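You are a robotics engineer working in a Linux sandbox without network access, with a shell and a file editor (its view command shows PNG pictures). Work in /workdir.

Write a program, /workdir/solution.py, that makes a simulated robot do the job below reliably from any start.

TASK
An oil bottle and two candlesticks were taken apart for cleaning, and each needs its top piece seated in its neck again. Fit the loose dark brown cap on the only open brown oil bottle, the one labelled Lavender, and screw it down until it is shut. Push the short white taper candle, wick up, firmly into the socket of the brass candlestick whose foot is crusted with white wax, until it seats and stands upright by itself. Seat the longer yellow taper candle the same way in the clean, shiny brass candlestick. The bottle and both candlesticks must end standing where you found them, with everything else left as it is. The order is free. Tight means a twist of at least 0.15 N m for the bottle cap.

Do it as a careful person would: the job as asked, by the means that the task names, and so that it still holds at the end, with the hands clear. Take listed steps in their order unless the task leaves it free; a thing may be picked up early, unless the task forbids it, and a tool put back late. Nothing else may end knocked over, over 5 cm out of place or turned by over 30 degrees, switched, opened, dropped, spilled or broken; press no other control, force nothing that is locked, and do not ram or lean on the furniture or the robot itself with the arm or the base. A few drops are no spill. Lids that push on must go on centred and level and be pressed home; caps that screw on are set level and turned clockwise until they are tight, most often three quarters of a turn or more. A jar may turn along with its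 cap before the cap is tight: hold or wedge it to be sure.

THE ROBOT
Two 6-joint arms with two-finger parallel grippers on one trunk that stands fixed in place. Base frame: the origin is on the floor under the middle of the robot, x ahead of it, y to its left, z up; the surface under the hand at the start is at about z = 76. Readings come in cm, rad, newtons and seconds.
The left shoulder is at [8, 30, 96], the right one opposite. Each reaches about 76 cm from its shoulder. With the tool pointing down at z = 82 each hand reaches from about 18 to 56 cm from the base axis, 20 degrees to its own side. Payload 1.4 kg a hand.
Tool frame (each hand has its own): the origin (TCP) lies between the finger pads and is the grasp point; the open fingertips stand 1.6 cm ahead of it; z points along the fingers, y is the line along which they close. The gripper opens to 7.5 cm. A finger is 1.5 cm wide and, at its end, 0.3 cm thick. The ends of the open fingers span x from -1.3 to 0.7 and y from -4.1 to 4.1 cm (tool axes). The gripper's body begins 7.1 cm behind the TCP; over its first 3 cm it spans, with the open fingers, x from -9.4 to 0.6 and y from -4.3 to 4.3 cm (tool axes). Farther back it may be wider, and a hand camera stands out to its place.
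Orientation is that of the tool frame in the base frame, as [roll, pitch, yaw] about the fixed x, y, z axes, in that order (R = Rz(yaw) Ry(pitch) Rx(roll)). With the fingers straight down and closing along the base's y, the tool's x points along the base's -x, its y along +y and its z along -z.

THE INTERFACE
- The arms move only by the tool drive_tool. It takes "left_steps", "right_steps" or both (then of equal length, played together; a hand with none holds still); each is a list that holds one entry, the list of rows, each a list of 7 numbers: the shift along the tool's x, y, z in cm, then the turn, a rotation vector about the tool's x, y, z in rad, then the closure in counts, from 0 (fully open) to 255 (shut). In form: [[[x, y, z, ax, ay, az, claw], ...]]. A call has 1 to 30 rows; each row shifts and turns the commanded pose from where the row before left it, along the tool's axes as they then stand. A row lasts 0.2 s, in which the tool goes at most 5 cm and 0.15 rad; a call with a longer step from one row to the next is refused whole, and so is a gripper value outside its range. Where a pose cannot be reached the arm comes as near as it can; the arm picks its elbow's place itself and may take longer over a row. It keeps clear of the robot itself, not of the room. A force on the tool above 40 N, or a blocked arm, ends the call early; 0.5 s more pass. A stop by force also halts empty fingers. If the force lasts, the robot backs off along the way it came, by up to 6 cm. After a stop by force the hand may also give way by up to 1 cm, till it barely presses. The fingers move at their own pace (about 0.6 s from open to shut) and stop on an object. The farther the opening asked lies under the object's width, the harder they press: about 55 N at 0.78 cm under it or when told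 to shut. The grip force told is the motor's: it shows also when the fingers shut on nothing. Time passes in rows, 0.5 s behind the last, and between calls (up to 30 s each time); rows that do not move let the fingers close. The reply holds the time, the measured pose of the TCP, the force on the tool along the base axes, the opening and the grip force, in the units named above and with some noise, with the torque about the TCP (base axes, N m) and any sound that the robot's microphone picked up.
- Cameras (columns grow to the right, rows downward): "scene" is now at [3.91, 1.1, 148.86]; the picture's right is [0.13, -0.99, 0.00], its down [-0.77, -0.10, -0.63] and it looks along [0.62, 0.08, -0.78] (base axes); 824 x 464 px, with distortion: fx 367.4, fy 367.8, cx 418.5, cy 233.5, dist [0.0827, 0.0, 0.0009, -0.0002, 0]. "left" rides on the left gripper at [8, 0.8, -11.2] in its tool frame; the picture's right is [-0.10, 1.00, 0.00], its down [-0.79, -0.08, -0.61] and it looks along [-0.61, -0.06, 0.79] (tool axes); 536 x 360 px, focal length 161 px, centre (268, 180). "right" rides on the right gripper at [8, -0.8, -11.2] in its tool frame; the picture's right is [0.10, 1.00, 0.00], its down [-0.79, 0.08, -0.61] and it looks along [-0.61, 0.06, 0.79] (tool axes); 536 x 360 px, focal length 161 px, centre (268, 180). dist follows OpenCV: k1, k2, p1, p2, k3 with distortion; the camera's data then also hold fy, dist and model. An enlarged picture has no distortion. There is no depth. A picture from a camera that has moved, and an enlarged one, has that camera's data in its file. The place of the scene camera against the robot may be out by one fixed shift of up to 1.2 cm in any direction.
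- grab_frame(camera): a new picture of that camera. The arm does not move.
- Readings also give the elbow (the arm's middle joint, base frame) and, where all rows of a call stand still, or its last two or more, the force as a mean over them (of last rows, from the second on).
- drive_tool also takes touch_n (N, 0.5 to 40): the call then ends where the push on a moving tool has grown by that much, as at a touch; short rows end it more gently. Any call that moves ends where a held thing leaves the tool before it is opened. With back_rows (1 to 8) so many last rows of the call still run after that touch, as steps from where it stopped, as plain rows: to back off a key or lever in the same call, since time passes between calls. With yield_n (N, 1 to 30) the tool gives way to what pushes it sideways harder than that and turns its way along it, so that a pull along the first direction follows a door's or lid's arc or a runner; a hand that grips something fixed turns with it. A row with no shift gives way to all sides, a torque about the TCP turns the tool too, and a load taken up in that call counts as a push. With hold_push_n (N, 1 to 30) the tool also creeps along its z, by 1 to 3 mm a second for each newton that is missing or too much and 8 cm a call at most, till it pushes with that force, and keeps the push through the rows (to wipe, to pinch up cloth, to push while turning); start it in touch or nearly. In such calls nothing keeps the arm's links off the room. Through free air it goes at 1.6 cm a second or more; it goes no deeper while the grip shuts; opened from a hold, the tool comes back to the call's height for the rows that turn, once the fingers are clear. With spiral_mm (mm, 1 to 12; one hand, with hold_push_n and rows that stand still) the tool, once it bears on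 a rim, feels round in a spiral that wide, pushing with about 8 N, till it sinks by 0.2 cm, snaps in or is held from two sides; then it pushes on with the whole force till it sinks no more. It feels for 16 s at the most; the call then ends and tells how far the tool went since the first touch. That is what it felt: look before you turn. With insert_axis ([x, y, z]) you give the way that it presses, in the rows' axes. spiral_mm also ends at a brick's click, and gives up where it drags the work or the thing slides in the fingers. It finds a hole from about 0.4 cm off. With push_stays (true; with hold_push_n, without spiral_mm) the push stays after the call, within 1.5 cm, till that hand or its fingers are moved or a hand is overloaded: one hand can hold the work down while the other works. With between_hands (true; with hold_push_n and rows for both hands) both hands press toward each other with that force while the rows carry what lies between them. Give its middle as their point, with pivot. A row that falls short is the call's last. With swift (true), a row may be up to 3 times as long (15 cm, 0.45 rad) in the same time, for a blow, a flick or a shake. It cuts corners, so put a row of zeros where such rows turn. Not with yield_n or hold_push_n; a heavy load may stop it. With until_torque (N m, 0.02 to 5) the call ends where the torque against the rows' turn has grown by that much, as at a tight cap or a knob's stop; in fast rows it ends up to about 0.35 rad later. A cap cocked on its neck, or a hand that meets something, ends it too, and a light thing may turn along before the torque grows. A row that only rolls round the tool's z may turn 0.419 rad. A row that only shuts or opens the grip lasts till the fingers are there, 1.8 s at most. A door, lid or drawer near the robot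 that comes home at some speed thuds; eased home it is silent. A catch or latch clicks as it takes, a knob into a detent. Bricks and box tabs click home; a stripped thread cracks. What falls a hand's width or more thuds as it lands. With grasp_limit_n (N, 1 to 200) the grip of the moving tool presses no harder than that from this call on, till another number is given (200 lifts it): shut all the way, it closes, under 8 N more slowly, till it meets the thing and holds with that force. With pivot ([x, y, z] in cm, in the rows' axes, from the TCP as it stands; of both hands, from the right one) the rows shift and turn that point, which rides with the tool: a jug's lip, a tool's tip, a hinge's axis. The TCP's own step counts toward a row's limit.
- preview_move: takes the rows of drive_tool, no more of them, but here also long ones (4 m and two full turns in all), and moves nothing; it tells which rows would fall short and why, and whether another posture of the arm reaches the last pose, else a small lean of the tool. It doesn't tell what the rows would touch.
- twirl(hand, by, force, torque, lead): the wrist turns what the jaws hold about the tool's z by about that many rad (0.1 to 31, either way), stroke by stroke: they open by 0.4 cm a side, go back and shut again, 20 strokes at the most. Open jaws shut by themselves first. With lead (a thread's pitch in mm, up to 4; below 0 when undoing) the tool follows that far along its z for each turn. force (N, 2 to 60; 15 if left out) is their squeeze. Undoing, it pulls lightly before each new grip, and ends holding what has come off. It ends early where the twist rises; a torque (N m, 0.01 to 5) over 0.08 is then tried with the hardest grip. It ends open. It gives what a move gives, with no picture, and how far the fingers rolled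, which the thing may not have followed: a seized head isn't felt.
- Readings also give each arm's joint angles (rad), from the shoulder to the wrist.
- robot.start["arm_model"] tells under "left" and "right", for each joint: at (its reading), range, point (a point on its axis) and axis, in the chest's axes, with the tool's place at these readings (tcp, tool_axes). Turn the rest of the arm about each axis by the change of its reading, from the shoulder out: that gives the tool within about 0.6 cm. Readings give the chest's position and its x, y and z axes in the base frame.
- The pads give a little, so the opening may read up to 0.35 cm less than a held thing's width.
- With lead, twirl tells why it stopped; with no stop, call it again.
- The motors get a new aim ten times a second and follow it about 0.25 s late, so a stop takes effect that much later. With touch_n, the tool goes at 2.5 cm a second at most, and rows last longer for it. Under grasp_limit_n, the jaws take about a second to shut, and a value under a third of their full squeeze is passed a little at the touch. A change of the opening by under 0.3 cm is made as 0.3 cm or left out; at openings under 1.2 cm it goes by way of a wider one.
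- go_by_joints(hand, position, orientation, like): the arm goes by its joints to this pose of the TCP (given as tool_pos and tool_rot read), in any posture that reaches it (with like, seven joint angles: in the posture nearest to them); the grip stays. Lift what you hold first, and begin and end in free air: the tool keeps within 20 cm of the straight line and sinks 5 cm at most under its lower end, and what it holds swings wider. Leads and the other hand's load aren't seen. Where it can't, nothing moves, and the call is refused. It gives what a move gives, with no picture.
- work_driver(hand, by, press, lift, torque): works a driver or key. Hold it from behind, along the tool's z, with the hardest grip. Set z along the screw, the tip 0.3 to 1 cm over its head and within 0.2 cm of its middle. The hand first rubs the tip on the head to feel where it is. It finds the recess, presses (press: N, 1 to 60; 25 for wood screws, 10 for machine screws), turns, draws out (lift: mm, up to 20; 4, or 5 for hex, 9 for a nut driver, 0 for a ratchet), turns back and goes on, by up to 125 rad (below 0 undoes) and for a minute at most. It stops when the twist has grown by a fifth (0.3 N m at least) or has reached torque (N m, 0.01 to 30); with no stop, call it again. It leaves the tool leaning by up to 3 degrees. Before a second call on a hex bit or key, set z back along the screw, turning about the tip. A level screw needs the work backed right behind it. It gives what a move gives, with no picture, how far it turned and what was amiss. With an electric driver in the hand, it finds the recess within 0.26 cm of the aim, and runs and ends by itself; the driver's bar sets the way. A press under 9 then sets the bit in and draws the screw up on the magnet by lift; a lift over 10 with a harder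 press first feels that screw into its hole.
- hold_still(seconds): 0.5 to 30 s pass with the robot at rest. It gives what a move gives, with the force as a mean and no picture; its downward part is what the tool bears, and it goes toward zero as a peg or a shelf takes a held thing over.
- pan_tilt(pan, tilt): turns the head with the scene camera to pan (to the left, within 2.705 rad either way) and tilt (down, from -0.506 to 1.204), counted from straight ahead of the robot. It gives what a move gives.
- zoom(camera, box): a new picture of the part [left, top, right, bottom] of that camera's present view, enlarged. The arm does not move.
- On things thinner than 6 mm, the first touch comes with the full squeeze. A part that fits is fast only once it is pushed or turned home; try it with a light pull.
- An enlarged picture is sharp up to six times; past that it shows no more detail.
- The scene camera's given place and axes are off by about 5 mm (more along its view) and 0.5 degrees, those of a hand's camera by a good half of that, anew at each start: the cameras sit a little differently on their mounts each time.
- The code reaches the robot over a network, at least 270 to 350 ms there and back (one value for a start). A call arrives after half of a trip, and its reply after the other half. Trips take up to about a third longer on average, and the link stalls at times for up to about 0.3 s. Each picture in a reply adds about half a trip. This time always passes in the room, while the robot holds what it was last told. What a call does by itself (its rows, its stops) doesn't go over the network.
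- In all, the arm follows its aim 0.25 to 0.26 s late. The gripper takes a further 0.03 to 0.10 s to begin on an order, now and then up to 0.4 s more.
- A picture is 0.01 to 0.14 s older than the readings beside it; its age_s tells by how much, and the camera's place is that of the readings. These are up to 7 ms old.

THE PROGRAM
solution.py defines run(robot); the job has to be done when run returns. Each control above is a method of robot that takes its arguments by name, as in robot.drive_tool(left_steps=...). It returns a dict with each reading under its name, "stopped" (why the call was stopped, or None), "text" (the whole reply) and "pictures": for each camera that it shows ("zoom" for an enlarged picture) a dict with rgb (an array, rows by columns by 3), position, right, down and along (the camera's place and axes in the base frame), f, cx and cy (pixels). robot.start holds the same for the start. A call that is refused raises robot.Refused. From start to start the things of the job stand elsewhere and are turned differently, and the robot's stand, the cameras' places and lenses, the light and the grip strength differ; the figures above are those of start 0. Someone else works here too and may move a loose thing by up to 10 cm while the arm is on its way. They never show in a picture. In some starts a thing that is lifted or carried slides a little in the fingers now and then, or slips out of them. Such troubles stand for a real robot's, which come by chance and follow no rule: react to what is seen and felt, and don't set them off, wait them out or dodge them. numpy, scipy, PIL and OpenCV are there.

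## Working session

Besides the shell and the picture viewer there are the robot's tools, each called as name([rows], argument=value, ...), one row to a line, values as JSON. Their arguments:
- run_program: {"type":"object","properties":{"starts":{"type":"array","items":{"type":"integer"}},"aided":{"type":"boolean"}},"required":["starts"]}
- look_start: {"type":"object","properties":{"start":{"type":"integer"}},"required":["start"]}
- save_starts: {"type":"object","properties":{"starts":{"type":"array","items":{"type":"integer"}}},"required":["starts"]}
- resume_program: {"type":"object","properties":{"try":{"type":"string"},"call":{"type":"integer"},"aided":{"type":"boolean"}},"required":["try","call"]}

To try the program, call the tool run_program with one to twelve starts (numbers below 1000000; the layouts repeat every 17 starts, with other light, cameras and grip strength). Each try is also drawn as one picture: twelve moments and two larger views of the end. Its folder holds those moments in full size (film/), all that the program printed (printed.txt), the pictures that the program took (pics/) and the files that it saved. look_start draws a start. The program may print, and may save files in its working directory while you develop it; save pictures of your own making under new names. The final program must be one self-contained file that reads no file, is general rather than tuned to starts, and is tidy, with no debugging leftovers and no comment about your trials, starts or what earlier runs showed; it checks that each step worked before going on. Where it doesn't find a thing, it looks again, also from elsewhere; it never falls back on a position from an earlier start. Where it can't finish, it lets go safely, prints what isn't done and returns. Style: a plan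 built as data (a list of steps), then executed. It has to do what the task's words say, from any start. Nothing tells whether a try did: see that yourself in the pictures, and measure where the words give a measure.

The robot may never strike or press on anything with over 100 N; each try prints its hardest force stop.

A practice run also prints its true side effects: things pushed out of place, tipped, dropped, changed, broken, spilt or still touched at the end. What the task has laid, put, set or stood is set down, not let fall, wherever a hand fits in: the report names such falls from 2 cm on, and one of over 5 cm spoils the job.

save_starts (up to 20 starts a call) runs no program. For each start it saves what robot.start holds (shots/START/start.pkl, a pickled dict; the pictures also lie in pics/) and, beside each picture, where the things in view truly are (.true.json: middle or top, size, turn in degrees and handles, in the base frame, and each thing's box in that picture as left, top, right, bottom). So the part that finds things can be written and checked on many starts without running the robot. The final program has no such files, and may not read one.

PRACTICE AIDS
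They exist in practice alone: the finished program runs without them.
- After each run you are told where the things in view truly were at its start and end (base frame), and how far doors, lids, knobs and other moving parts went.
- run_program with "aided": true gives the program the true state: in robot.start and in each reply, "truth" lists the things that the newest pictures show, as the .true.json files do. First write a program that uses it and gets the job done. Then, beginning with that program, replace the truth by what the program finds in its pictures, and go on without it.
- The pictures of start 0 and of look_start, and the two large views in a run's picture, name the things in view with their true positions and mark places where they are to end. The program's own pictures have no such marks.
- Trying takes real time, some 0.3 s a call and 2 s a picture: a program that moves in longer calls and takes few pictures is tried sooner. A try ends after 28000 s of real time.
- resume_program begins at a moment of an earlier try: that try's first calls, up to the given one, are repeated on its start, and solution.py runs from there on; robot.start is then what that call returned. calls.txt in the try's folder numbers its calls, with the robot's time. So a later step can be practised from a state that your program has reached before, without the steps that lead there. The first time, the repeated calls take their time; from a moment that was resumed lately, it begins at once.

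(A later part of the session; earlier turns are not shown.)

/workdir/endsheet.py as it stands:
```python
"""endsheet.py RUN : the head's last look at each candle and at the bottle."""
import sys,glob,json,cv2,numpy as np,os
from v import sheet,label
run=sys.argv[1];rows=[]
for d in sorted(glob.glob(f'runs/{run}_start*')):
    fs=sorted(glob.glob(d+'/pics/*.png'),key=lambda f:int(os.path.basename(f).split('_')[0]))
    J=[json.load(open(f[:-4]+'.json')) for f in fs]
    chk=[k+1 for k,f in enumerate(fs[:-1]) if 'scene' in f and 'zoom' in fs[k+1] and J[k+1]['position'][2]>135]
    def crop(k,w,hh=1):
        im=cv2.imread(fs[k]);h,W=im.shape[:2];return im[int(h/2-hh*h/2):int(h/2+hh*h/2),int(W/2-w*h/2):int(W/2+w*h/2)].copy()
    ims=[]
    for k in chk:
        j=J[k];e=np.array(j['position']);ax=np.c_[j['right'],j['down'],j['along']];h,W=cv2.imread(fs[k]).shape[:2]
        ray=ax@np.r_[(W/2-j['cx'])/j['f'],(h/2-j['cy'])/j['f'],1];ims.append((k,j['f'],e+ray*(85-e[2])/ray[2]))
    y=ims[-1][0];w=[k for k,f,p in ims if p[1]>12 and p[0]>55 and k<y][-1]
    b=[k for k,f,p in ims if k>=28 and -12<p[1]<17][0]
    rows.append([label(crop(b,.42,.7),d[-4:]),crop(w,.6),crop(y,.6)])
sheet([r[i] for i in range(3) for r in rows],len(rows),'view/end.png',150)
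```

run_program(starts=[71006,71007,71008,71009,71010,71011,71012,71013,71014,71015,71016,71017], aided=false)

```text
start 71006: the program ran to its end; ended at 454 s after 227 calls; force stops 0; side effects: none; picture: runs/044_start71006/film.png
truly, at the start (base frame, cm): lavender oil bottle middle [47.6, -4.9, 80.0], turned -12.0 degrees; white taper candle middle [45.7, 25.0, 77.0], turned -90.0 degrees; waxy candlestick socket top [61.0, 17.0, 89.6], turned -89.0 degrees; yellow taper candle middle [43.5, -26.0, 77.0], turned -90.0 degrees; brass candlestick socket top [61.0, -18.0, 89.6], turned -97.0 degrees; bottle cap middle [44.0, 8.0, 77.1], turned -90.0 degrees; brass candlestick middle [61.0, -18.0, 83.9], turned -90.0 degrees; waxy candlestick middle [61.0, 17.0, 83.9], turned -90.0 degrees; shelter card middle [66.4, 41.1, 76.2], its own corners [[59.0, 45.5, 76.1], [59.6, 35.8, 76.1], [73.8, 36.7, 76.1], [73.2, 46.4, 76.1]], 100% lying open; purple stone middle [67.5, 41.0, 77.0], turned 145.0 degrees; trust card middle [67.0, -42.6, 76.9], its own corners [[59.8, -37.9, 76.8], [60.0, -47.5, 76.8], [74.2, -47.3, 76.9], [74.0, -37.6, 76.9]], 100% lying open; renewal card middle [66.9, 54.9, 76.2], its own corners [[60.2, 60.3, 76.1], [59.5, 50.6, 76.1], [73.6, 49.5, 76.1], [74.4, 59.2, 76.1]], 100% lying open; marbled begin card middle [66.4, -4.1, 76.1], its own corners [[60.5, 2.1, 76.0], [58.4, -7.4, 76.0], [72.3, -10.4, 76.0], [74.3, -0.9, 76.1]], 100% lying open; pink stone middle [68.0, 55.0, 77.0], turned -74.0 degrees; marbled listen card middle [67.5, -56.5, 76.1], its own corners [[59.9, -52.4, 76.0], [60.9, -62.1, 76.0], [75.1, -60.6, 76.0], [74.1, -50.9, 76.0]], 100% lying open; marbled breathe card middle [69.4, -2.7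, 76.0], its own corners [[61.7, 1.1, 76.0], [63.1, -8.5, 76.0], [77.1, -6.5, 76.0], [75.7, 3.1, 76.0]], 100% lying open
truly, at the end (base frame, cm): lavender oil bottle middle [47.2, -4.8, 80.0], turned -9.0 degrees; white taper candle middle [61.0, 17.0, 93.8], turned 64.0 degrees; waxy candlestick socket top [61.0, 17.0, 89.6], turned -89.0 degrees; yellow taper candle middle [61.1, -18.0, 96.1], turned 53.0 degrees; brass candlestick socket top [61.0, -18.0, 89.6], turned -97.0 degrees
capping the oil bottle: lift the bottle
capping the oil bottle: hand it over
capping the oil bottle: lift the cap
capping the oil bottle: fit the cap
capping the oil bottle: screw it tight
The cap is down and takes a twist of 0.49 N m.
capping the oil bottle: take the bottle back
capping the oil bottle: put it back
capping the oil bottle: check it
seating the white candle: lay it ready
seating the white candle: lift it
seating the white candle: seat it
seating the white candle: check it
seating the yellow candle: lay it ready
seating the yellow candle: lift it
seating the yellow candle: the right arm was stopped: stopped in row 5 (right hand): the held thing left the tool; the commanded pose is now the measured one
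seating the yellow candle: lift it
seating the yellow candle: seat it
seating the yellow candle: check it
clearing the hands: park
All done.

start 71007: the program ran to its end; ended at 454 s after 220 calls; force stops 0; side effects: none; picture: runs/044_start71007/film.png
truly, at the start (base frame, cm): lavender oil bottle middle [51.7, -3.5, 80.0], turned -14.0 degrees; white taper candle middle [45.7, 25.0, 77.0], turned -90.0 degrees; waxy candlestick socket top [61.0, 17.0, 89.6], turned -89.0 degrees; yellow taper candle middle [43.5, -26.0, 77.0], turned -90.0 degrees; brass candlestick socket top [61.0, -18.0, 89.6], turned -97.0 degrees; bottle cap middle [44.0, 8.0, 77.1], turned -90.0 degrees; brass candlestick middle [61.0, -18.0, 83.9], turned -90.0 degrees; waxy candlestick middle [61.0, 17.0, 83.9], turned -90.0 degrees; shelter card middle [66.4, 41.1, 76.2], its own corners [[59.0, 45.5, 76.1], [59.6, 35.8, 76.1], [73.8, 36.7, 76.1], [73.2, 46.4, 76.1]], 100% lying open; trust card middle [67.0, -42.6, 76.9], its own corners [[59.8, -37.9, 76.8], [60.0, -47.5, 76.8], [74.2, -47.3, 76.9], [74.0, -37.6, 76.9]], 100% lying open; purple stone middle [67.5, 41.0, 77.0], turned 145.0 degrees; renewal card middle [66.9, 54.9, 76.2], its own corners [[60.2, 60.3, 76.1], [59.5, 50.6, 76.1], [73.6, 49.5, 76.1], [74.4, 59.2, 76.1]], 100% lying open; marbled begin card middle [66.4, -4.1, 76.1], its own corners [[60.5, 2.1, 76.0], [58.4, -7.4, 76.0], [72.3, -10.4, 76.0], [74.3, -0.9, 76.1]], 100% lying open; pink stone middle [68.0, 55.0, 77.0], turned -74.0 degrees; marbled listen card middle [67.5, -56.5, 76.1], its own corners [[59.9, -52.4, 76.0], [60.9, -62.1, 76.0], [75.1, -60.6, 76.0], [74.1, -50.9, 76.0]], 100% lying open; marbled breathe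 card middle [69.4, -2.7, 76.0], its own corners [[61.7, 1.1, 76.0], [63.1, -8.5, 76.0], [77.1, -6.5, 76.0], [75.7, 3.1, 76.0]], 100% lying open
truly, at the end (base frame, cm): lavender oil bottle middle [51.1, -3.3, 80.0], turned -25.0 degrees; white taper candle middle [61.0, 17.0, 93.8], turned 80.0 degrees; waxy candlestick socket top [61.0, 17.0, 89.6], turned -88.0 degrees; yellow taper candle middle [60.9, -18.0, 96.1], turned 105.0 degrees; brass candlestick socket top [61.0, -18.0, 89.6], turned -97.0 degrees
capping the oil bottle: lift the bottle
capping the oil bottle: hand it over
capping the oil bottle: lift the cap
capping the oil bottle: fit the cap
capping the oil bottle: screw it tight
The cap is down and takes a twist of 0.69 N m.
capping the oil bottle: take the bottle back
capping the oil bottle: put it back
capping the oil bottle: check it
seating the white candle: lay it ready
seating the white candle: lift it
seating the white candle: seat it
seating the white candle: check it
seating the yellow candle: lay it ready
seating the yellow candle: lift it
seating the yellow candle: seat it
seating the yellow candle: check it
clearing the hands: park
All done.

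start 71008: the program ran to its end; ended at 452 s after 228 calls; force stops 0; side effects: none; picture: runs/044_start71008/film.png
truly, at the start (base frame, cm): lavender oil bottle middle [51.3, 4.9, 80.0], turned 105.0 degrees; white taper candle middle [45.7, 35.0, 77.0], turned -90.0 degrees; waxy candlestick socket top [61.0, 27.0, 89.6], turned -89.0 degrees; yellow taper candle middle [43.5, -16.0, 77.0], turned -90.0 degrees; brass candlestick socket top [61.0, -8.0, 89.6], turned -97.0 degrees; bottle cap middle [44.0, 18.0, 77.1], turned -90.0 degrees; waxy candlestick middle [61.0, 27.0, 83.9], turned -90.0 degrees; trust card middle [67.0, -32.6, 76.9], its own corners [[59.8, -27.9, 76.8], [60.0, -37.5, 76.8], [74.2, -37.3, 76.9], [74.0, -27.6, 76.9]], 100% lying open; brass candlestick middle [61.0, -8.0, 83.9], turned -90.0 degrees; marbled listen card middle [67.5, -46.5, 76.1], its own corners [[59.9, -42.4, 76.0], [60.9, -52.1, 76.0], [75.1, -50.6, 76.0], [74.1, -40.9, 76.0]], 100% lying open; shelter card middle [66.4, 51.1, 76.2], its own corners [[59.0, 55.5, 76.1], [59.6, 45.8, 76.1], [73.8, 46.7, 76.1], [73.2, 56.4, 76.1]], 100% lying open; marbled begin card middle [66.4, 5.9, 76.1], its own corners [[60.5, 12.1, 76.0], [58.4, 2.6, 76.0], [72.3, -0.4, 76.0], [74.3, 9.1, 76.1]], 100% lying open; marbled breathe card middle [69.4, 7.3, 76.0], its own corners [[61.7, 11.1, 76.0], [63.1, 1.5, 76.0], [77.1, 3.5, 76.0], [75.7, 13.1, 76.0]], 100% lying open; hive card middle [79.6, 18.1, 76.8], its own corners [[71.4, 20.7, 77.1], [74.2, 11.5, 76.3], [87.8, 15.6, 76.4], [85.0, 24.8, 77.1]], 100% lying open; candle lighter middle [80.7, -31.2, 76.9], turned -90.0 degrees; jasper chip middle [81.6, 29.7, 76.3], turned -70.0 degrees
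truly, at the end (base frame, cm): lavender oil bottle middle [51.2, 5.2, 80.0], turned 109.0 degrees; white taper candle middle [60.8, 27.0, 93.8], turned 121.0 degrees; waxy candlestick socket top [60.9, 27.0, 89.6], turned -88.0 degrees; yellow taper candle middle [61.1, -7.9, 96.1], turned 107.0 degrees; brass candlestick socket top [61.1, -8.0, 89.6], turned -97.0 degrees
capping the oil bottle: lift the bottle
capping the oil bottle: hand it over
capping the oil bottle: the fingers shut to 4.1 cm, not on the oil bottle
capping the oil bottle: hand it over
capping the oil bottle: lift the cap
capping the oil bottle: fit the cap
capping the oil bottle: screw it tight
The cap is down and takes a twist of 0.60 N m.
capping the oil bottle: take the bottle back
capping the oil bottle: put it back
capping the oil bottle: check it
seating the white candle: lay it ready
seating the white candle: lift it
seating the white candle: seat it
seating the white candle: check it
seating the yellow candle: lay it ready
seating the yellow candle: lift it
seating the yellow candle: seat it
seating the yellow candle: check it
clearing the hands: park
All done.

start 71009: the program ran to its end; ended at 416 s after 208 calls; force stops 0; side effects: none; picture: runs/044_start71009/film.png
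truly, at the start (base frame, cm): lavender oil bottle middle [42.3, 12.9, 80.0], turned 140.0 degrees; white taper candle middle [40.7, 35.0, 77.0], turned -90.0 degrees; waxy candlestick socket top [56.0, 27.0, 89.6], turned -89.0 degrees; yellow taper candle middle [38.5, -16.0, 77.0], turned -90.0 degrees; brass candlestick socket top [56.0, -8.0, 89.6], turned -97.0 degrees; bottle cap middle [39.0, 18.0, 77.1], turned -90.0 degrees; waxy candlestick middle [56.0, 27.0, 83.9], turned -90.0 degrees; trust card middle [62.0, -32.6, 76.9], its own corners [[54.8, -27.9, 76.8], [55.0, -37.5, 76.8], [69.2, -37.3, 76.9], [69.0, -27.6, 76.9]], 100% lying open; ember card middle [61.9, -32.5, 76.5], its own corners [[54.8, -27.7, 76.4], [54.9, -37.4, 76.4], [69.1, -37.2, 76.5], [69.0, -27.5, 76.4]], 100% lying open; frost card middle [62.0, -32.5, 76.3], its own corners [[54.8, -27.7, 76.2], [55.0, -37.4, 76.2], [69.2, -37.2, 76.2], [69.0, -27.5, 76.2]], 100% lying open; brass candlestick middle [56.0, -8.0, 83.9], turned -90.0 degrees; marbled listen card middle [62.5, -46.5, 76.1], its own corners [[54.9, -42.4, 76.0], [55.9, -52.1, 76.0], [70.1, -50.6, 76.0], [69.1, -40.9, 76.0]], 100% lying open; shelter card middle [61.4, 51.1, 76.2], its own corners [[54.0, 55.5, 76.1], [54.6, 45.8, 76.1], [68.8, 46.7, 76.1], [68.2, 56.4, 76.1]], 100% lying open; purple stone middle [62.5, 51.0, 77.0], turned 145.0 degrees; marbled begin card middle [61.4, 5.9, 76.1], its own corners [[55.5, 12.1, 76.0], [53.4, 2.6, 76.0], [67.3, -0.4, 76.0], [69.3, 9.1, 76.1]], 100% lying open; marbled breathe card middle [64.4, 7.3, 76.0], its own corners [[56.7, 11.1, 76.0], [58.1, 1.5, 76.0], [72.1, 3.5, 76.0], [70.7, 13.1, 76.0]], 100% lying open
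truly, at the end (base frame, cm): lavender oil bottle middle [41.5, 13.2, 80.0], turned 138.0 degrees; white taper candle middle [56.0, 27.0, 93.8], turned 94.0 degrees; waxy candlestick socket top [56.0, 27.0, 89.6], turned -88.0 degrees; yellow taper candle middle [56.0, -7.9, 96.1], turned 116.0 degrees; brass candlestick socket top [56.0, -8.0, 89.6], turned -97.0 degrees; shelter card middle [61.4, 51.1, 76.2], its own corners [[54.0, 55.5, 76.1], [54.6, 45.8, 76.1], [68.8, 46.7, 76.1], [68.2, 56.4, 76.1]], 100% lying open; rain card middle [61.5, 50.9, 76.1], its own corners [[54.1, 55.3, 76.1], [54.7, 45.6, 76.1], [68.9, 46.6, 76.1], [68.2, 56.3, 76.1]], 100% lying open; purple stone middle [62.5, 51.0, 77.0], turned 145.0 degrees; marbled listen card middle [62.5, -46.5, 76.1], its own corners [[54.9, -42.4, 76.0], [55.9, -52.1, 76.0], [70.1, -50.6, 76.0], [69.1, -40.9, 76.0]], 100% lying open; renewal card middle [61.9, 64.9, 76.2], its own corners [[55.2, 70.3, 76.1], [54.5, 60.6, 76.1], [68.6, 59.5, 76.1], [69.4, 69.2, 76.1]], 100% lying open; pink stone middle [63.0, 65.0, 77.0], turned -74.0 degrees; waxy candlestick middle [56.0, 27.0, 83.9], turned -90.0 degrees
capping the oil bottle: lift the bottle
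capping the oil bottle: hand it over
capping the oil bottle: lift the cap
capping the oil bottle: fit the cap
capping the oil bottle: screw it tight
The cap is down and takes a twist of 0.62 N m.
capping the oil bottle: take the bottle back
capping the oil bottle: put it back
capping the oil bottle: check it
seating the white candle: lay it ready
seating the white candle: lift it
seating the white candle: seat it
seating the white candle: check it
seating the yellow candle: lay it ready
seating the yellow candle: lift it
seating the yellow candle: seat it
seating the yellow candle: check it
clearing the hands: park
All done.

start 71010: the program ran to its end; ended at 421 s after 209 calls; force stops 0; side effects: none; picture: runs/044_start71010/film.png
truly, at the start (base frame, cm): lavender oil bottle middle [51.3, 6.5, 80.0], turned -6.0 degrees; white taper candle middle [50.7, 30.0, 77.0], turned -90.0 degrees; waxy candlestick socket top [66.0, 22.0, 89.6], turned -89.0 degrees; yellow taper candle middle [48.5, -21.0, 77.0], turned -90.0 degrees; brass candlestick socket top [66.0, -13.0, 89.6], turned -97.0 degrees; bottle cap middle [49.0, 13.0, 77.1], turned -90.0 degrees; waxy candlestick middle [66.0, 22.0, 83.9], turned -90.0 degrees; brass candlestick middle [66.0, -13.0, 83.9], turned -90.0 degrees; trust card middle [72.0, -37.6, 76.9], its own corners [[64.8, -32.9, 76.8], [65.0, -42.5, 76.8], [79.2, -42.3, 76.9], [79.0, -32.6, 76.9]], 100% lying open; shelter card middle [71.4, 46.1, 76.2], its own corners [[64.0, 50.5, 76.1], [64.6, 40.8, 76.1], [78.8, 41.7, 76.1], [78.2, 51.4, 76.1]], 100% lying open; purple stone middle [72.5, 46.0, 77.0], turned 145.0 degrees; marbled listen card middle [72.5, -51.5, 76.1], its own corners [[64.9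, -47.4, 76.0], [65.9, -57.1, 76.0], [80.1, -55.6, 76.0], [79.1, -45.9, 76.0]], 100% lying open; marbled begin card middle [71.4, 0.9, 76.1], its own corners [[65.5, 7.1, 76.0], [63.4, -2.4, 76.0], [77.3, -5.4, 76.0], [79.3, 4.1, 76.1]], 100% lying open
truly, at the end (base frame, cm): lavender oil bottle middle [51.0, 6.9, 80.0], turned -16.0 degrees; white taper candle middle [66.1, 22.0, 93.8], turned 80.0 degrees; waxy candlestick socket top [66.0, 22.0, 89.6], turned -88.0 degrees; yellow taper candle middle [65.9, -13.0, 96.1], turned 110.0 degrees; brass candlestick socket top [65.9, -13.0, 89.6], turned -97.0 degrees
truly, parts that move: lighter trigger slides from 0 (shut) to 9 (open) mm: -0 at the start, -0 to -0 on the way, -0 at the end
capping the oil bottle: lift the bottle
capping the oil bottle: hand it over
capping the oil bottle: lift the cap
capping the oil bottle: fit the cap
capping the oil bottle: screw it tight
The cap is down and takes a twist of 0.74 N m.
capping the oil bottle: take the bottle back
capping the oil bottle: put it back
capping the oil bottle: check it
seating the white candle: lay it ready
seating the white candle: lift it
seating the white candle: seat it
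seating the white candle: check it
seating the yellow candle: lay it ready
seating the yellow candle: lift it
seating the yellow candle: seat it
seating the yellow candle: check it
clearing the hands: park
All done.

start 71011: the program ran to its end; ended at 427 s after 210 calls; force stops 0; side effects: none; picture: runs/044_start71011/film.png
truly, at the start (base frame, cm): lavender oil bottle middle [51.3, 5.2, 80.0], turned 54.0 degrees; white taper candle middle [45.7, 30.0, 77.0], turned -90.0 degrees; waxy candlestick socket top [61.0, 22.0, 89.6], turned -89.0 degrees; yellow taper candle middle [43.5, -21.0, 77.0], turned -90.0 degrees; brass candlestick socket top [61.0, -13.0, 89.6], turned -97.0 degrees; bottle cap middle [44.0, 13.0, 77.1], turned -90.0 degrees; waxy candlestick middle [61.0, 22.0, 83.9], turned -90.0 degrees; brass candlestick middle [61.0, -13.0, 83.9], turned -90.0 degrees; trust card middle [67.0, -37.6, 76.9], its own corners [[59.8, -32.9, 76.8], [60.0, -42.5, 76.8], [74.2, -42.3, 76.9], [74.0, -32.6, 76.9]], 100% lying open; shelter card middle [66.4, 46.1, 76.2], its own corners [[59.0, 50.5, 76.1], [59.6, 40.8, 76.1], [73.8, 41.7, 76.1], [73.2, 51.4, 76.1]], 100% lying open; purple stone middle [67.5, 46.0, 77.0], turned 145.0 degrees; marbled listen card middle [67.5, -51.5, 76.1], its own corners [[59.9, -47.4, 76.0], [60.9, -57.1, 76.0], [75.1, -55.6, 76.0], [74.1, -45.9, 76.0]], 100% lying open; marbled begin card middle [66.4, 0.9, 76.1], its own corners [[60.5, 7.1, 76.0], [58.4, -2.4, 76.0], [72.3, -5.4, 76.0], [74.3, 4.1, 76.1]], 100% lying open; renewal card middle [66.9, 59.9, 76.2], its own corners [[60.2, 65.3, 76.1], [59.5, 55.6, 76.1], [73.6, 54.5, 76.1], [74.4, 64.2, 76.1]], 100% lying open; lighter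 trigger middle [80.4, -33.4, 76.9], slid to -0.0 (shut 0.0, open 0.9); pink stone middle [68.0, 60.0, 77.0], turned -74.0 degrees
truly, at the end (base frame, cm): lavender oil bottle middle [50.7, 5.4, 80.0], turned 55.0 degrees; white taper candle middle [61.0, 22.0, 93.8], turned 87.0 degrees; waxy candlestick socket top [61.0, 22.0, 89.6], turned -89.0 degrees; yellow taper candle middle [60.6, -13.0, 96.1], turned 113.0 degrees; brass candlestick socket top [60.6, -13.0, 89.6], turned -97.0 degrees
truly, parts that move: lighter trigger slides from 0 (shut) to 9 (open) mm: -0 at the start, -0 to -0 on the way, -0 at the end
capping the oil bottle: lift the bottle
capping the oil bottle: hand it over
capping the oil bottle: lift the cap
capping the oil bottle: fit the cap
capping the oil bottle: screw it tight
The cap is down and takes a twist of 0.48 N m.
capping the oil bottle: take the bottle back
capping the oil bottle: put it back
capping the oil bottle: check it
seating the white candle: lay it ready
seating the white candle: lift it
seating the white candle: seat it
seating the white candle: check it
seating the yellow candle: lay it ready
seating the yellow candle: lift it
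seating the yellow candle: seat it
seating the yellow candle: check it
clearing the hands: park
All done.

start 71012: the program ran to its end; ended at 412 s after 204 calls; force stops 0; side effects: none; picture: runs/044_start71012/film.png
truly, at the start (base frame, cm): lavender oil bottle middle [46.9, 9.0, 80.0], turned 117.0 degrees; white taper candle middle [40.7, 30.0, 77.0], turned -90.0 degrees; waxy candlestick socket top [56.0, 22.0, 89.6], turned -89.0 degrees; yellow taper candle middle [38.5, -21.0, 77.0], turned -90.0 degrees; brass candlestick socket top [56.0, -13.0, 89.6], turned -97.0 degrees; waxy candlestick middle [56.0, 22.0, 83.9], turned -90.0 degrees; bottle cap middle [39.0, 13.0, 77.1], turned -90.0 degrees; brass candlestick middle [56.0, -13.0, 83.9], turned -90.0 degrees; trust card middle [62.0, -37.6, 76.9], its own corners [[54.8, -32.9, 76.8], [55.0, -42.5, 76.8], [69.2, -42.3, 76.9], [69.0, -32.6, 76.9]], 100% lying open; shelter card middle [61.4, 46.1, 76.2], its own corners [[54.0, 50.5, 76.1], [54.6, 40.8, 76.1], [68.8, 41.7, 76.1], [68.2, 51.4, 76.1]], 100% lying open; purple stone middle [62.5, 46.0, 77.0], turned 145.0 degrees; marbled listen card middle [62.5, -51.5, 76.1], its own corners [[54.9, -47.4, 76.0], [55.9, -57.1, 76.0], [70.1, -55.6, 76.0], [69.1, -45.9, 76.0]], 100% lying open; marbled begin card middle [61.4, 0.9, 76.1], its own corners [[55.5, 7.1, 76.0], [53.4, -2.4, 76.0], [67.3, -5.4, 76.0], [69.3, 4.1, 76.1]], 100% lying open; candle lighter middle [75.7, -36.2, 76.9], turned -90.0 degrees; marbled breathe card middle [64.4, 2.3, 76.0], its own corners [[56.7, 6.1, 76.0], [58.1, -3.5, 76.0], [72.1, -1.5, 76.0], [70.7, 8.1, 76.0]], 100% lying open; jasper chip middle [76.6, 24.7, 76.3], turned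 -70.0 degrees
truly, at the end (base frame, cm): lavender oil bottle middle [46.8, 9.5, 80.0], turned 112.0 degrees; white taper candle middle [56.2, 22.0, 93.8], turned 100.0 degrees; waxy candlestick socket top [56.1, 22.0, 89.6], turned -88.0 degrees; yellow taper candle middle [56.1, -13.0, 96.1], turned 109.0 degrees; brass candlestick socket top [56.1, -13.0, 89.6], turned -97.0 degrees; shelter card middle [61.4, 46.1, 76.2], its own corners [[54.0, 50.5, 76.1], [54.6, 40.8, 76.1], [68.8, 41.7, 76.1], [68.2, 51.4, 76.1]], 100% lying open; renewal card middle [61.9, 59.9, 76.2], its own corners [[55.2, 65.3, 76.1], [54.5, 55.6, 76.1], [68.6, 54.5, 76.1], [69.4, 64.2, 76.1]], 100% lying open; purple stone middle [62.5, 46.0, 77.0], turned 145.0 degrees; pink stone middle [63.0, 60.0, 77.0], turned -74.0 degrees; marbled listen card middle [62.5, -51.5, 76.1], its own corners [[54.9, -47.4, 76.0], [55.9, -57.1, 76.0], [70.1, -55.6, 76.0], [69.1, -45.9, 76.0]], 100% lying open; trust card middle [62.0, -37.6, 76.9], its own corners [[54.8, -32.9, 76.8], [55.0, -42.5, 76.8], [69.2, -42.3, 76.9], [69.0, -32.6, 76.9]], 100% lying open; moss card middle [62.0, -37.5, 76.8], its own corners [[54.8, -32.8, 76.8], [55.0, -42.5, 76.8], [69.2, -42.2, 76.8], [69.0, -32.5, 76.8]], 100% lying open; breeze card middle [62.0, -37.5, 76.8], its own corners [[54.7, -32.9, 76.7], [55.0, -42.5, 76.7], [69.2, -42.1, 76.7], [68.9, -32.5, 76.7]], 100% lying open; orchard card middle [62.0, -37.5, 76.7], its own corners [[54.8, -32.8, 76.7], [55.0, -42.5, 76.7], [69.2, -42.2, 76.7], [69.0, -32.5, 76.7]], 100% lying open; gate card middle [62.0, -37.5, 76.7], its own corners [[54.9, -32.8, 76.6], [55.0, -42.4, 76.6], [69.2, -42.2, 76.6], [69.1, -32.5, 76.6]], 100% lying open; tide card middle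 [62.0, -37.5, 76.6], its own corners [[54.8, -32.8, 76.6], [55.0, -42.5, 76.6], [69.2, -42.2, 76.6], [69.0, -32.5, 76.6]], 100% lying open
capping the oil bottle: lift the bottle
capping the oil bottle: hand it over
capping the oil bottle: lift the cap
capping the oil bottle: fit the cap
capping the oil bottle: screw it tight
The cap is down and takes a twist of 0.50 N m.
capping the oil bottle: take the bottle back
capping the oil bottle: put it back
capping the oil bottle: check it
seating the white candle: lay it ready
seating the white candle: lift it
seating the white candle: seat it
seating the white candle: check it
seating the yellow candle: lay it ready
seating the yellow candle: lift it
seating the yellow candle: seat it
seating the yellow candle: check it
clearing the hands: park
All done.

start 71013: the program ran to its end; ended at 524 s after 252 calls; force stops 0; side effects: none; picture: runs/044_start71013/film.png
truly, at the start (base frame, cm): lavender oil bottle middle [42.8, 1.6, 80.0], turned -8.0 degrees; white taper candle middle [40.7, 30.0, 77.0], turned -90.0 degrees; waxy candlestick socket top [56.0, 22.0, 89.6], turned -89.0 degrees; yellow taper candle middle [38.5, -21.0, 77.0], turned -90.0 degrees; brass candlestick socket top [56.0, -13.0, 89.6], turned -97.0 degrees; waxy candlestick middle [56.0, 22.0, 83.9], turned -90.0 degrees; bottle cap middle [39.0, 13.0, 77.1], turned -90.0 degrees; brass candlestick middle [56.0, -13.0, 83.9], turned -90.0 degrees; trust card middle [62.0, -37.6, 76.9], its own corners [[54.8, -32.9, 76.8], [55.0, -42.5, 76.8], [69.2, -42.3, 76.9], [69.0, -32.6, 76.9]], 100% lying open; shelter card middle [61.4, 46.1, 76.2], its own corners [[54.0, 50.5, 76.1], [54.6, 40.8, 76.1], [68.8,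 41.7, 76.1], [68.2, 51.4, 76.1]], 100% lying open; marbled listen card middle [62.5, -51.5, 76.1], its own corners [[54.9, -47.4, 76.0], [55.9, -57.1, 76.0], [70.1, -55.6, 76.0], [69.1, -45.9, 76.0]], 100% lying open; marbled begin card middle [61.4, 0.9, 76.1], its own corners [[55.5, 7.1, 76.0], [53.4, -2.4, 76.0], [67.3, -5.4, 76.0], [69.3, 4.1, 76.1]], 100% lying open; candle lighter middle [75.7, -36.2, 76.9], turned -90.0 degrees; renewal card middle [61.9, 59.9, 76.2], its own corners [[55.2, 65.3, 76.1], [54.5, 55.6, 76.1], [68.6, 54.5, 76.1], [69.4, 64.2, 76.1]], 100% lying open; marbled breathe card middle [64.4, 2.3, 76.0], its own corners [[56.7, 6.1, 76.0], [58.1, -3.5, 76.0], [72.1, -1.5, 76.0], [70.7, 8.1, 76.0]], 100% lying open; jasper chip middle [76.6, 24.7, 76.3], turned -70.0 degrees
truly, at the end (base frame, cm): lavender oil bottle middle [42.6, 2.0, 80.0], turned -4.0 degrees; white taper candle middle [56.0, 22.0, 93.8], turned 88.0 degrees; waxy candlestick socket top [56.0, 22.0, 89.6], turned -89.0 degrees; yellow taper candle middle [55.9, -13.0, 96.1], turned 96.0 degrees; brass candlestick socket top [55.9, -13.0, 89.6], turned -97.0 degrees; renewal card middle [61.9, 59.9, 76.2], its own corners [[55.2, 65.3, 76.1], [54.5, 55.6, 76.1], [68.6, 54.5, 76.1], [69.4, 64.2, 76.1]], 100% lying open; shelter card middle [61.4, 46.1, 76.2], its own corners [[54.0, 50.5, 76.1], [54.6, 40.8, 76.1], [68.8, 41.7, 76.1], [68.2, 51.4, 76.1]], 100% lying open; rain card middle [61.5, 45.9, 76.1], its own corners [[54.1, 50.3, 76.1], [54.7, 40.6, 76.1], [68.9, 41.6, 76.1], [68.2, 51.3, 76.1]], 100% lying open; marbled listen card middle [62.5, -51.5, 76.1], its own corners [[54.9, -47.4, 76.0], [55.9, -57.1, 76.0], [70.1, -55.6, 76.0], [69.1, -45.9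, 76.0]], 100% lying open; pink stone middle [63.0, 60.0, 77.0], turned -74.0 degrees; purple stone middle [62.5, 46.0, 77.0], turned 145.0 degrees
capping the oil bottle: lift the bottle
capping the oil bottle: hand it over
capping the oil bottle: lift the cap
capping the oil bottle: fit the cap
capping the oil bottle: screw it tight
The cap is down and takes a twist of 0.49 N m.
capping the oil bottle: take the bottle back
capping the oil bottle: put it back
capping the oil bottle: check it
seating the white candle: lay it ready
seating the white candle: lift it
seating the white candle: seat it
seating the white candle: check it
seating the yellow candle: lay it ready
seating the yellow candle: lift it
seating the yellow candle: seat it
seating the yellow candle: the right arm was stopped: stopped in row 12 (right hand): the held thing left the tool; the commanded pose is now the measured one
seating the yellow candle: lay it ready
seating the yellow candle: lift it
seating the yellow candle: seat it
seating the yellow candle: check it
clearing the hands: park
All done.

start 71014: the program ran to its end; ended at 474 s after 235 calls; force stops 0; side effects: none; picture: runs/044_start71014/film.png
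truly, at the start (base frame, cm): lavender oil bottle middle [47.8, 1.0, 80.0], turned -134.0 degrees; white taper candle middle [45.7, 25.0, 77.0], turned -90.0 degrees; waxy candlestick socket top [61.0, 17.0, 89.6], turned -89.0 degrees; yellow taper candle middle [43.5, -26.0, 77.0], turned -90.0 degrees; brass candlestick socket top [61.0, -18.0, 89.6], turned -97.0 degrees; bottle cap middle [44.0, 8.0, 77.1], turned -90.0 degrees; brass candlestick middle [61.0, -18.0, 83.9], turned -90.0 degrees; waxy candlestick middle [61.0, 17.0, 83.9], turned -90.0 degrees; shelter card middle [66.4, 41.1, 76.2], its own corners [[59.0, 45.5, 76.1], [59.6, 35.8, 76.1], [73.8, 36.7, 76.1], [73.2, 46.4, 76.1]], 100% lying open; rain card middle [66.5, 40.9, 76.1], its own corners [[59.1, 45.3, 76.1], [59.7, 35.6, 76.1], [73.9, 36.6, 76.1], [73.2, 46.3, 76.1]], 100% lying open; purple stone middle [67.5, 41.0, 77.0], turned 145.0 degrees; trust card middle [67.0, -42.6, 76.9], its own corners [[59.8, -37.9, 76.8], [60.0, -47.5, 76.8], [74.2, -47.3, 76.9], [74.0, -37.6, 76.9]], 100% lying open; renewal card middle [66.9, 54.9, 76.2], its own corners [[60.2, 60.3, 76.1], [59.5, 50.6, 76.1], [73.6, 49.5, 76.1], [74.4, 59.2, 76.1]], 100% lying open; marbled begin card middle [66.4, -4.1, 76.1], its own corners [[60.5, 2.1, 76.0], [58.4, -7.4, 76.0], [72.3, -10.4, 76.0], [74.3, -0.9, 76.1]], 100% lying open; pink stone middle [68.0, 55.0, 77.0], turned -74.0 degrees; marbled listen card middle [67.5, -56.5, 76.1], its own corners [[59.9, -52.4, 76.0], [60.9, -62.1, 76.0], [75.1, -60.6, 76.0], [74.1, -50.9, 76.0]], 100% lying open
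truly, at the end (base frame, cm): lavender oil bottle middle [47.0, 1.5, 80.0], turned -128.0 degrees; white taper candle middle [61.1, 16.9, 93.8], turned 77.0 degrees; waxy candlestick socket top [61.1, 17.0, 89.6], turned -88.0 degrees; yellow taper candle middle [61.0, -18.0, 96.1], turned 103.0 degrees; brass candlestick socket top [61.0, -18.0, 89.6], turned -97.0 degrees
truly, parts that move: lighter trigger slides from 0 (shut) to 9 (open) mm: -0 at the start, -0 to -0 on the way, -0 at the end
capping the oil bottle: lift the bottle
capping the oil bottle: hand it over
capping the oil bottle: lift the cap
capping the oil bottle: fit the cap
capping the oil bottle: screw it tight
The cap is down and takes a twist of 0.45 N m.
capping the oil bottle: take the bottle back
capping the oil bottle: put it back
capping the oil bottle: check it
seating the white candle: lay it ready
seating the white candle: the white candle is not seen where it was
seating the white candle: lay it ready
seating the white candle: lift it
seating the white candle: seat it
seating the white candle: check it
seating the yellow candle: lay it ready
seating the yellow candle: lift it
seating the yellow candle: seat it
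seating the yellow candle: check it
clearing the hands: park
All done.

start 71015: the program ran to its end; ended at 529 s after 254 calls; force stops 0; side effects: none; picture: runs/044_start71015/film.png
truly, at the start (base frame, cm): lavender oil bottle middle [50.4, 4.6, 80.0], turned -53.0 degrees; white taper candle middle [45.7, 25.0, 77.0], turned -90.0 degrees; waxy candlestick socket top [61.0, 17.0, 89.6], turned -89.0 degrees; yellow taper candle middle [43.5, -26.0, 77.0], turned -90.0 degrees; brass candlestick socket top [61.0, -18.0, 89.6], turned -97.0 degrees; bottle cap middle [44.0, 8.0, 77.1], turned -90.0 degrees; brass candlestick middle [61.0, -18.0, 83.9], turned -90.0 degrees; waxy candlestick middle [61.0, 17.0, 83.9], turned -90.0 degrees; shelter card middle [66.4, 41.1, 76.2], its own corners [[59.0, 45.5, 76.1], [59.6, 35.8, 76.1], [73.8, 36.7, 76.1], [73.2, 46.4, 76.1]], 100% lying open; purple stone middle [67.5, 41.0, 77.0], turned 145.0 degrees; trust card middle [67.0, -42.6, 76.9], its own corners [[59.8, -37.9, 76.8], [60.0, -47.5, 76.8], [74.2, -47.3, 76.9], [74.0, -37.6, 76.9]], 100% lying open; renewal card middle [66.9, 54.9, 76.2], its own corners [[60.2, 60.3, 76.1], [59.5, 50.6, 76.1], [73.6, 49.5, 76.1], [74.4, 59.2, 76.1]], 100% lying open; thaw card middle [67.0, 55.0, 76.0], its own corners [[60.3, 60.4, 76.0], [59.5, 50.7, 76.0], [73.6, 49.5, 76.0], [74.5, 59.2, 76.0]], 100% lying open; marbled begin card middle [66.4, -4.1, 76.1], its own corners [[60.5, 2.1, 76.0], [58.4, -7.4, 76.0], [72.3, -10.4, 76.0], [74.3, -0.9, 76.1]], 100% lying open; pink stone middle [68.0, 55.0, 77.0], turned -74.0 degrees; marbled listen card middle [67.5, -56.5, 76.1], its own corners [[59.9, -52.4, 76.0], [60.9, -62.1, 76.0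], [75.1, -60.6, 76.0], [74.1, -50.9, 76.0]], 100% lying open
truly, at the end (base frame, cm): lavender oil bottle middle [50.4, 5.7, 80.0], turned -52.0 degrees; white taper candle middle [61.1, 17.0, 93.8], turned 46.0 degrees; waxy candlestick socket top [61.0, 17.0, 89.6], turned -88.0 degrees; yellow taper candle middle [61.1, -18.0, 96.1], turned -177.0 degrees; brass candlestick socket top [61.0, -18.0, 89.6], turned -97.0 degrees
capping the oil bottle: lift the bottle
capping the oil bottle: hand it over
capping the oil bottle: lift the cap
capping the oil bottle: fit the cap
capping the oil bottle: screw it tight
The cap is down and takes a twist of 0.62 N m.
capping the oil bottle: take the bottle back
capping the oil bottle: put it back
capping the oil bottle: check it
seating the white candle: lay it ready
seating the white candle: lift it
seating the white candle: seat it
seating the white candle: the left arm was stopped: stopped in row 6 (left hand): the held thing left the tool; the commanded pose is now the measured one
seating the white candle: lift it
seating the white candle: seat it
seating the white candle: check it
seating the yellow candle: lay it ready
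seating the yellow candle: lift it
seating the yellow candle: seat it
seating the yellow candle: the right arm was stopped: stopped in row 10 (right hand): the held thing left the tool; the commanded pose is now the measured one
seating the yellow candle: lay it ready
seating the yellow candle: lift it
seating the yellow candle: seat it
seating the yellow candle: check it
clearing the hands: park
All done.

start 71016: the program ran to its end; ended at 418 s after 209 calls; force stops 0; side effects: none; picture: runs/044_start71016/film.png
truly, at the start (base frame, cm): lavender oil bottle middle [60.1, 8.3, 80.0], turned -8.0 degrees; white taper candle middle [50.7, 30.0, 77.0], turned -90.0 degrees; waxy candlestick socket top [66.0, 22.0, 89.6], turned -89.0 degrees; yellow taper candle middle [48.5, -21.0, 77.0], turned -90.0 degrees; brass candlestick socket top [66.0, -13.0, 89.6], turned -97.0 degrees; bottle cap middle [49.0, 13.0, 77.1], turned -90.0 degrees; waxy candlestick middle [66.0, 22.0, 83.9], turned -90.0 degrees; brass candlestick middle [66.0, -13.0, 83.9], turned -90.0 degrees; trust card middle [72.0, -37.6, 76.9], its own corners [[64.8, -32.9, 76.8], [65.0, -42.5, 76.8], [79.2, -42.3, 76.9], [79.0, -32.6, 76.9]], 100% lying open; shelter card middle [71.4, 46.1, 76.2], its own corners [[64.0, 50.5, 76.1], [64.6, 40.8, 76.1], [78.8, 41.7, 76.1], [78.2, 51.4, 76.1]], 100% lying open; purple stone middle [72.5, 46.0, 77.0], turned 145.0 degrees; marbled listen card middle [72.5, -51.5, 76.1], its own corners [[64.9, -47.4, 76.0], [65.9, -57.1, 76.0], [80.1, -55.6, 76.0], [79.1, -45.9, 76.0]], 100% lying open; marbled begin card middle [71.4, 0.9, 76.1], its own corners [[65.5, 7.1, 76.0], [63.4, -2.4, 76.0], [77.3, -5.4, 76.0], [79.3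, 4.1, 76.1]], 100% lying open
truly, at the end (base frame, cm): lavender oil bottle middle [60.1, 9.5, 80.0], turned -3.0 degrees; white taper candle middle [66.0, 22.0, 93.8], turned -82.0 degrees; waxy candlestick socket top [66.0, 22.0, 89.6], turned -88.0 degrees; yellow taper candle middle [66.0, -13.0, 96.1], turned 100.0 degrees; brass candlestick socket top [66.0, -13.0, 89.6], turned -97.0 degrees
capping the oil bottle: lift the bottle
capping the oil bottle: hand it over
capping the oil bottle: lift the cap
capping the oil bottle: fit the cap
capping the oil bottle: screw it tight
The cap is down and takes a twist of 0.47 N m.
capping the oil bottle: take the bottle back
capping the oil bottle: put it back
capping the oil bottle: check it
seating the white candle: lay it ready
seating the white candle: lift it
seating the white candle: seat it
seating the white candle: check it
seating the yellow candle: lay it ready
seating the yellow candle: lift it
seating the yellow candle: seat it
seating the yellow candle: check it
clearing the hands: park
All done.

start 71017: the program ran to its end; ended at 431 s after 218 calls; force stops 0; side effects: none; picture: runs/044_start71017/film.png
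truly, at the start (base frame, cm): lavender oil bottle middle [44.8, -3.1, 80.0], turned -21.0 degrees; white taper candle middle [40.7, 30.0, 77.0], turned -90.0 degrees; waxy candlestick socket top [56.0, 22.0, 89.6], turned -89.0 degrees; yellow taper candle middle [38.5, -21.0, 77.0], turned -90.0 degrees; brass candlestick socket top [56.0, -13.0, 89.6], turned -97.0 degrees; waxy candlestick middle [56.0, 22.0, 83.9], turned -90.0 degrees; bottle cap middle [39.0, 13.0, 77.1], turned -90.0 degrees; brass candlestick middle [56.0, -13.0, 83.9], turned -90.0 degrees; trust card middle [62.0, -37.6, 76.9], its own corners [[54.8, -32.9, 76.8], [55.0, -42.5, 76.8], [69.2, -42.3, 76.9], [69.0, -32.6, 76.9]], 100% lying open; shelter card middle [61.4, 46.1, 76.2], its own corners [[54.0, 50.5, 76.1], [54.6, 40.8, 76.1], [68.8, 41.7, 76.1], [68.2, 51.4, 76.1]], 100% lying open; marbled listen card middle [62.5, -51.5, 76.1], its own corners [[54.9, -47.4, 76.0], [55.9, -57.1, 76.0], [70.1, -55.6, 76.0], [69.1, -45.9, 76.0]], 100% lying open; candle lighter middle [75.7, -36.2, 76.9], turned -90.0 degrees; marbled begin card middle [61.4, 0.9, 76.1], its own corners [[55.5, 7.1, 76.0], [53.4, -2.4, 76.0], [67.3, -5.4, 76.0], [69.3, 4.1, 76.1]], 100% lying open; renewal card middle [61.9, 59.9, 76.2], its own corners [[55.2, 65.3, 76.1], [54.5, 55.6, 76.1], [68.6, 54.5, 76.1], [69.4, 64.2, 76.1]], 100% lying open; marbled breathe card middle [64.4, 2.3, 76.0], its own corners [[56.7, 6.1, 76.0], [58.1, -3.5, 76.0], [72.1, -1.5, 76.0], [70.7, 8.1, 76.0]], 100% lying open; jasper chip middle [76.6, 24.7, 76.3], turned -70.0 degrees
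truly, at the end (base frame, cm): lavender oil bottle middle [44.5, -2.5, 80.0], turned -22.0 degrees; white taper candle middle [56.0, 22.0, 93.8], turned -112.0 degrees; waxy candlestick socket top [56.0, 22.0, 89.6], turned -88.0 degrees; yellow taper candle middle [56.1, -13.0, 96.1], turned 131.0 degrees; brass candlestick socket top [56.1, -13.0, 89.6], turned -97.0 degrees; renewal card middle [61.9, 59.9, 76.2], its own corners [[55.2, 65.3, 76.1], [54.5, 55.6, 76.1], [68.6, 54.5, 76.1], [69.4, 64.2, 76.1]], 100% lying open; shelter card middle [61.4, 46.1, 76.2], its own corners [[54.0, 50.5, 76.1], [54.6, 40.8, 76.1], [68.8, 41.7, 76.1], [68.2, 51.4, 76.1]], 100% lying open; rain card middle [61.5, 45.9, 76.1], its own corners [[54.1, 50.3, 76.1], [54.7, 40.6, 76.1], [68.9, 41.6, 76.1], [68.2, 51.3, 76.1]], 100% lying open; pink stone middle [63.0, 60.0, 77.0], turned -74.0 degrees; purple stone middle [62.5, 46.0, 77.0], turned 145.0 degrees; marbled listen card middle [62.5, -51.5, 76.1], its own corners [[54.9, -47.4, 76.0], [55.9, -57.1, 76.0], [70.1, -55.6, 76.0], [69.1, -45.9, 76.0]], 100% lying open; trust card middle [62.0, -37.6, 76.9], its own corners [[54.8, -32.9, 76.8], [55.0, -42.5, 76.8], [69.2, -42.3, 76.9], [69.0, -32.6, 76.9]], 100% lying open; moss card middle [62.0, -37.5, 76.8], its own corners [[54.8, -32.8, 76.8], [55.0, -42.5, 76.8], [69.2, -42.2, 76.8], [69.0, -32.5, 76.8]], 100% lying open; breeze card middle [62.0, -37.5, 76.8], its own corners [[54.7, -32.9, 76.7], [55.0, -42.5, 76.7], [69.2, -42.1, 76.7], [68.9, -32.5, 76.7]], 100% lying open; orchard card middle [62.0, -37.5, 76.7], its own corners [[54.8, -32.8, 76.7], [55.0, -42.5, 76.7], [69.2, -42.2, 76.7], [69.0, -32.5, 76.7]], 100% lying open
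capping the oil bottle: lift the bottle
capping the oil bottle: hand it over
capping the oil bottle: lift the cap
capping the oil bottle: fit the cap
capping the oil bottle: screw it tight
The cap is down and takes a twist of 0.37 N m.
capping the oil bottle: take the bottle back
capping the oil bottle: put it back
capping the oil bottle: check it
seating the white candle: lay it ready
seating the white candle: the white candle is not seen where it was
seating the white candle: lift it
seating the white candle: seat it
seating the white candle: check it
seating the yellow candle: lay it ready
seating the yellow candle: lift it
seating the yellow candle: seat it
seating the yellow candle: check it
clearing the hands: park
All done.
```

```bash
cd /workdir && cp solution.py old/solution_044.py; python3 endsheet.py 044; ls runs/044_start71008/pics/*.png | head -16; sed -n 20,48p runs/044_start71008/calls.txt | tr '\n' ';'
```

```text
runs/044_start71008/pics/000_left.png
runs/044_start71008/pics/000_right.png
runs/044_start71008/pics/000_scene.png
runs/044_start71008/pics/010_scene.png
runs/044_start71008/pics/011_zoom.png
runs/044_start71008/pics/012_zoom.png
runs/044_start71008/pics/013_zoom.png
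runs/044_start71008/pics/014_zoom.png
runs/044_start71008/pics/015_zoom.png
runs/044_start71008/pics/017_zoom.png
runs/044_start71008/pics/018_zoom.png
runs/044_start71008/pics/023_zoom.png
runs/044_start71008/pics/025_zoom.png
runs/044_start71008/pics/036_zoom.png
runs/044_start71008/pics/039_zoom.png
runs/044_start71008/pics/049_zoom.png
20 44.5 s zoom;21 46.2 s drive_tool;22 48.4 s drive_tool;23 50.3 s drive_tool;24 53.9 s drive_tool;25 55.0 s drive_tool;26 61.8 s drive_tool;27 62.9 s drive_tool;28 63.1 s zoom;29 67.6 s drive_tool;30 67.9 s zoom;31 70.0 s drive_tool;32 75.9 s drive_tool;33 77.1 s drive_tool;34 79.6 s drive_tool;35 80.8 s drive_tool;36 82.0 s drive_tool;37 83.9 s drive_tool;38 84.2 s zoom;39 88.0 s drive_tool;40 88.3 s zoom;41 89.9 s drive_tool;42 91.4 s drive_tool;43 92.6 s drive_tool;44 95.0 s drive_tool;45 99.9 s drive_tool;46 104.0 s drive_tool;47 105.4 s pan_tilt;48 105.8 s grab_frame;
```

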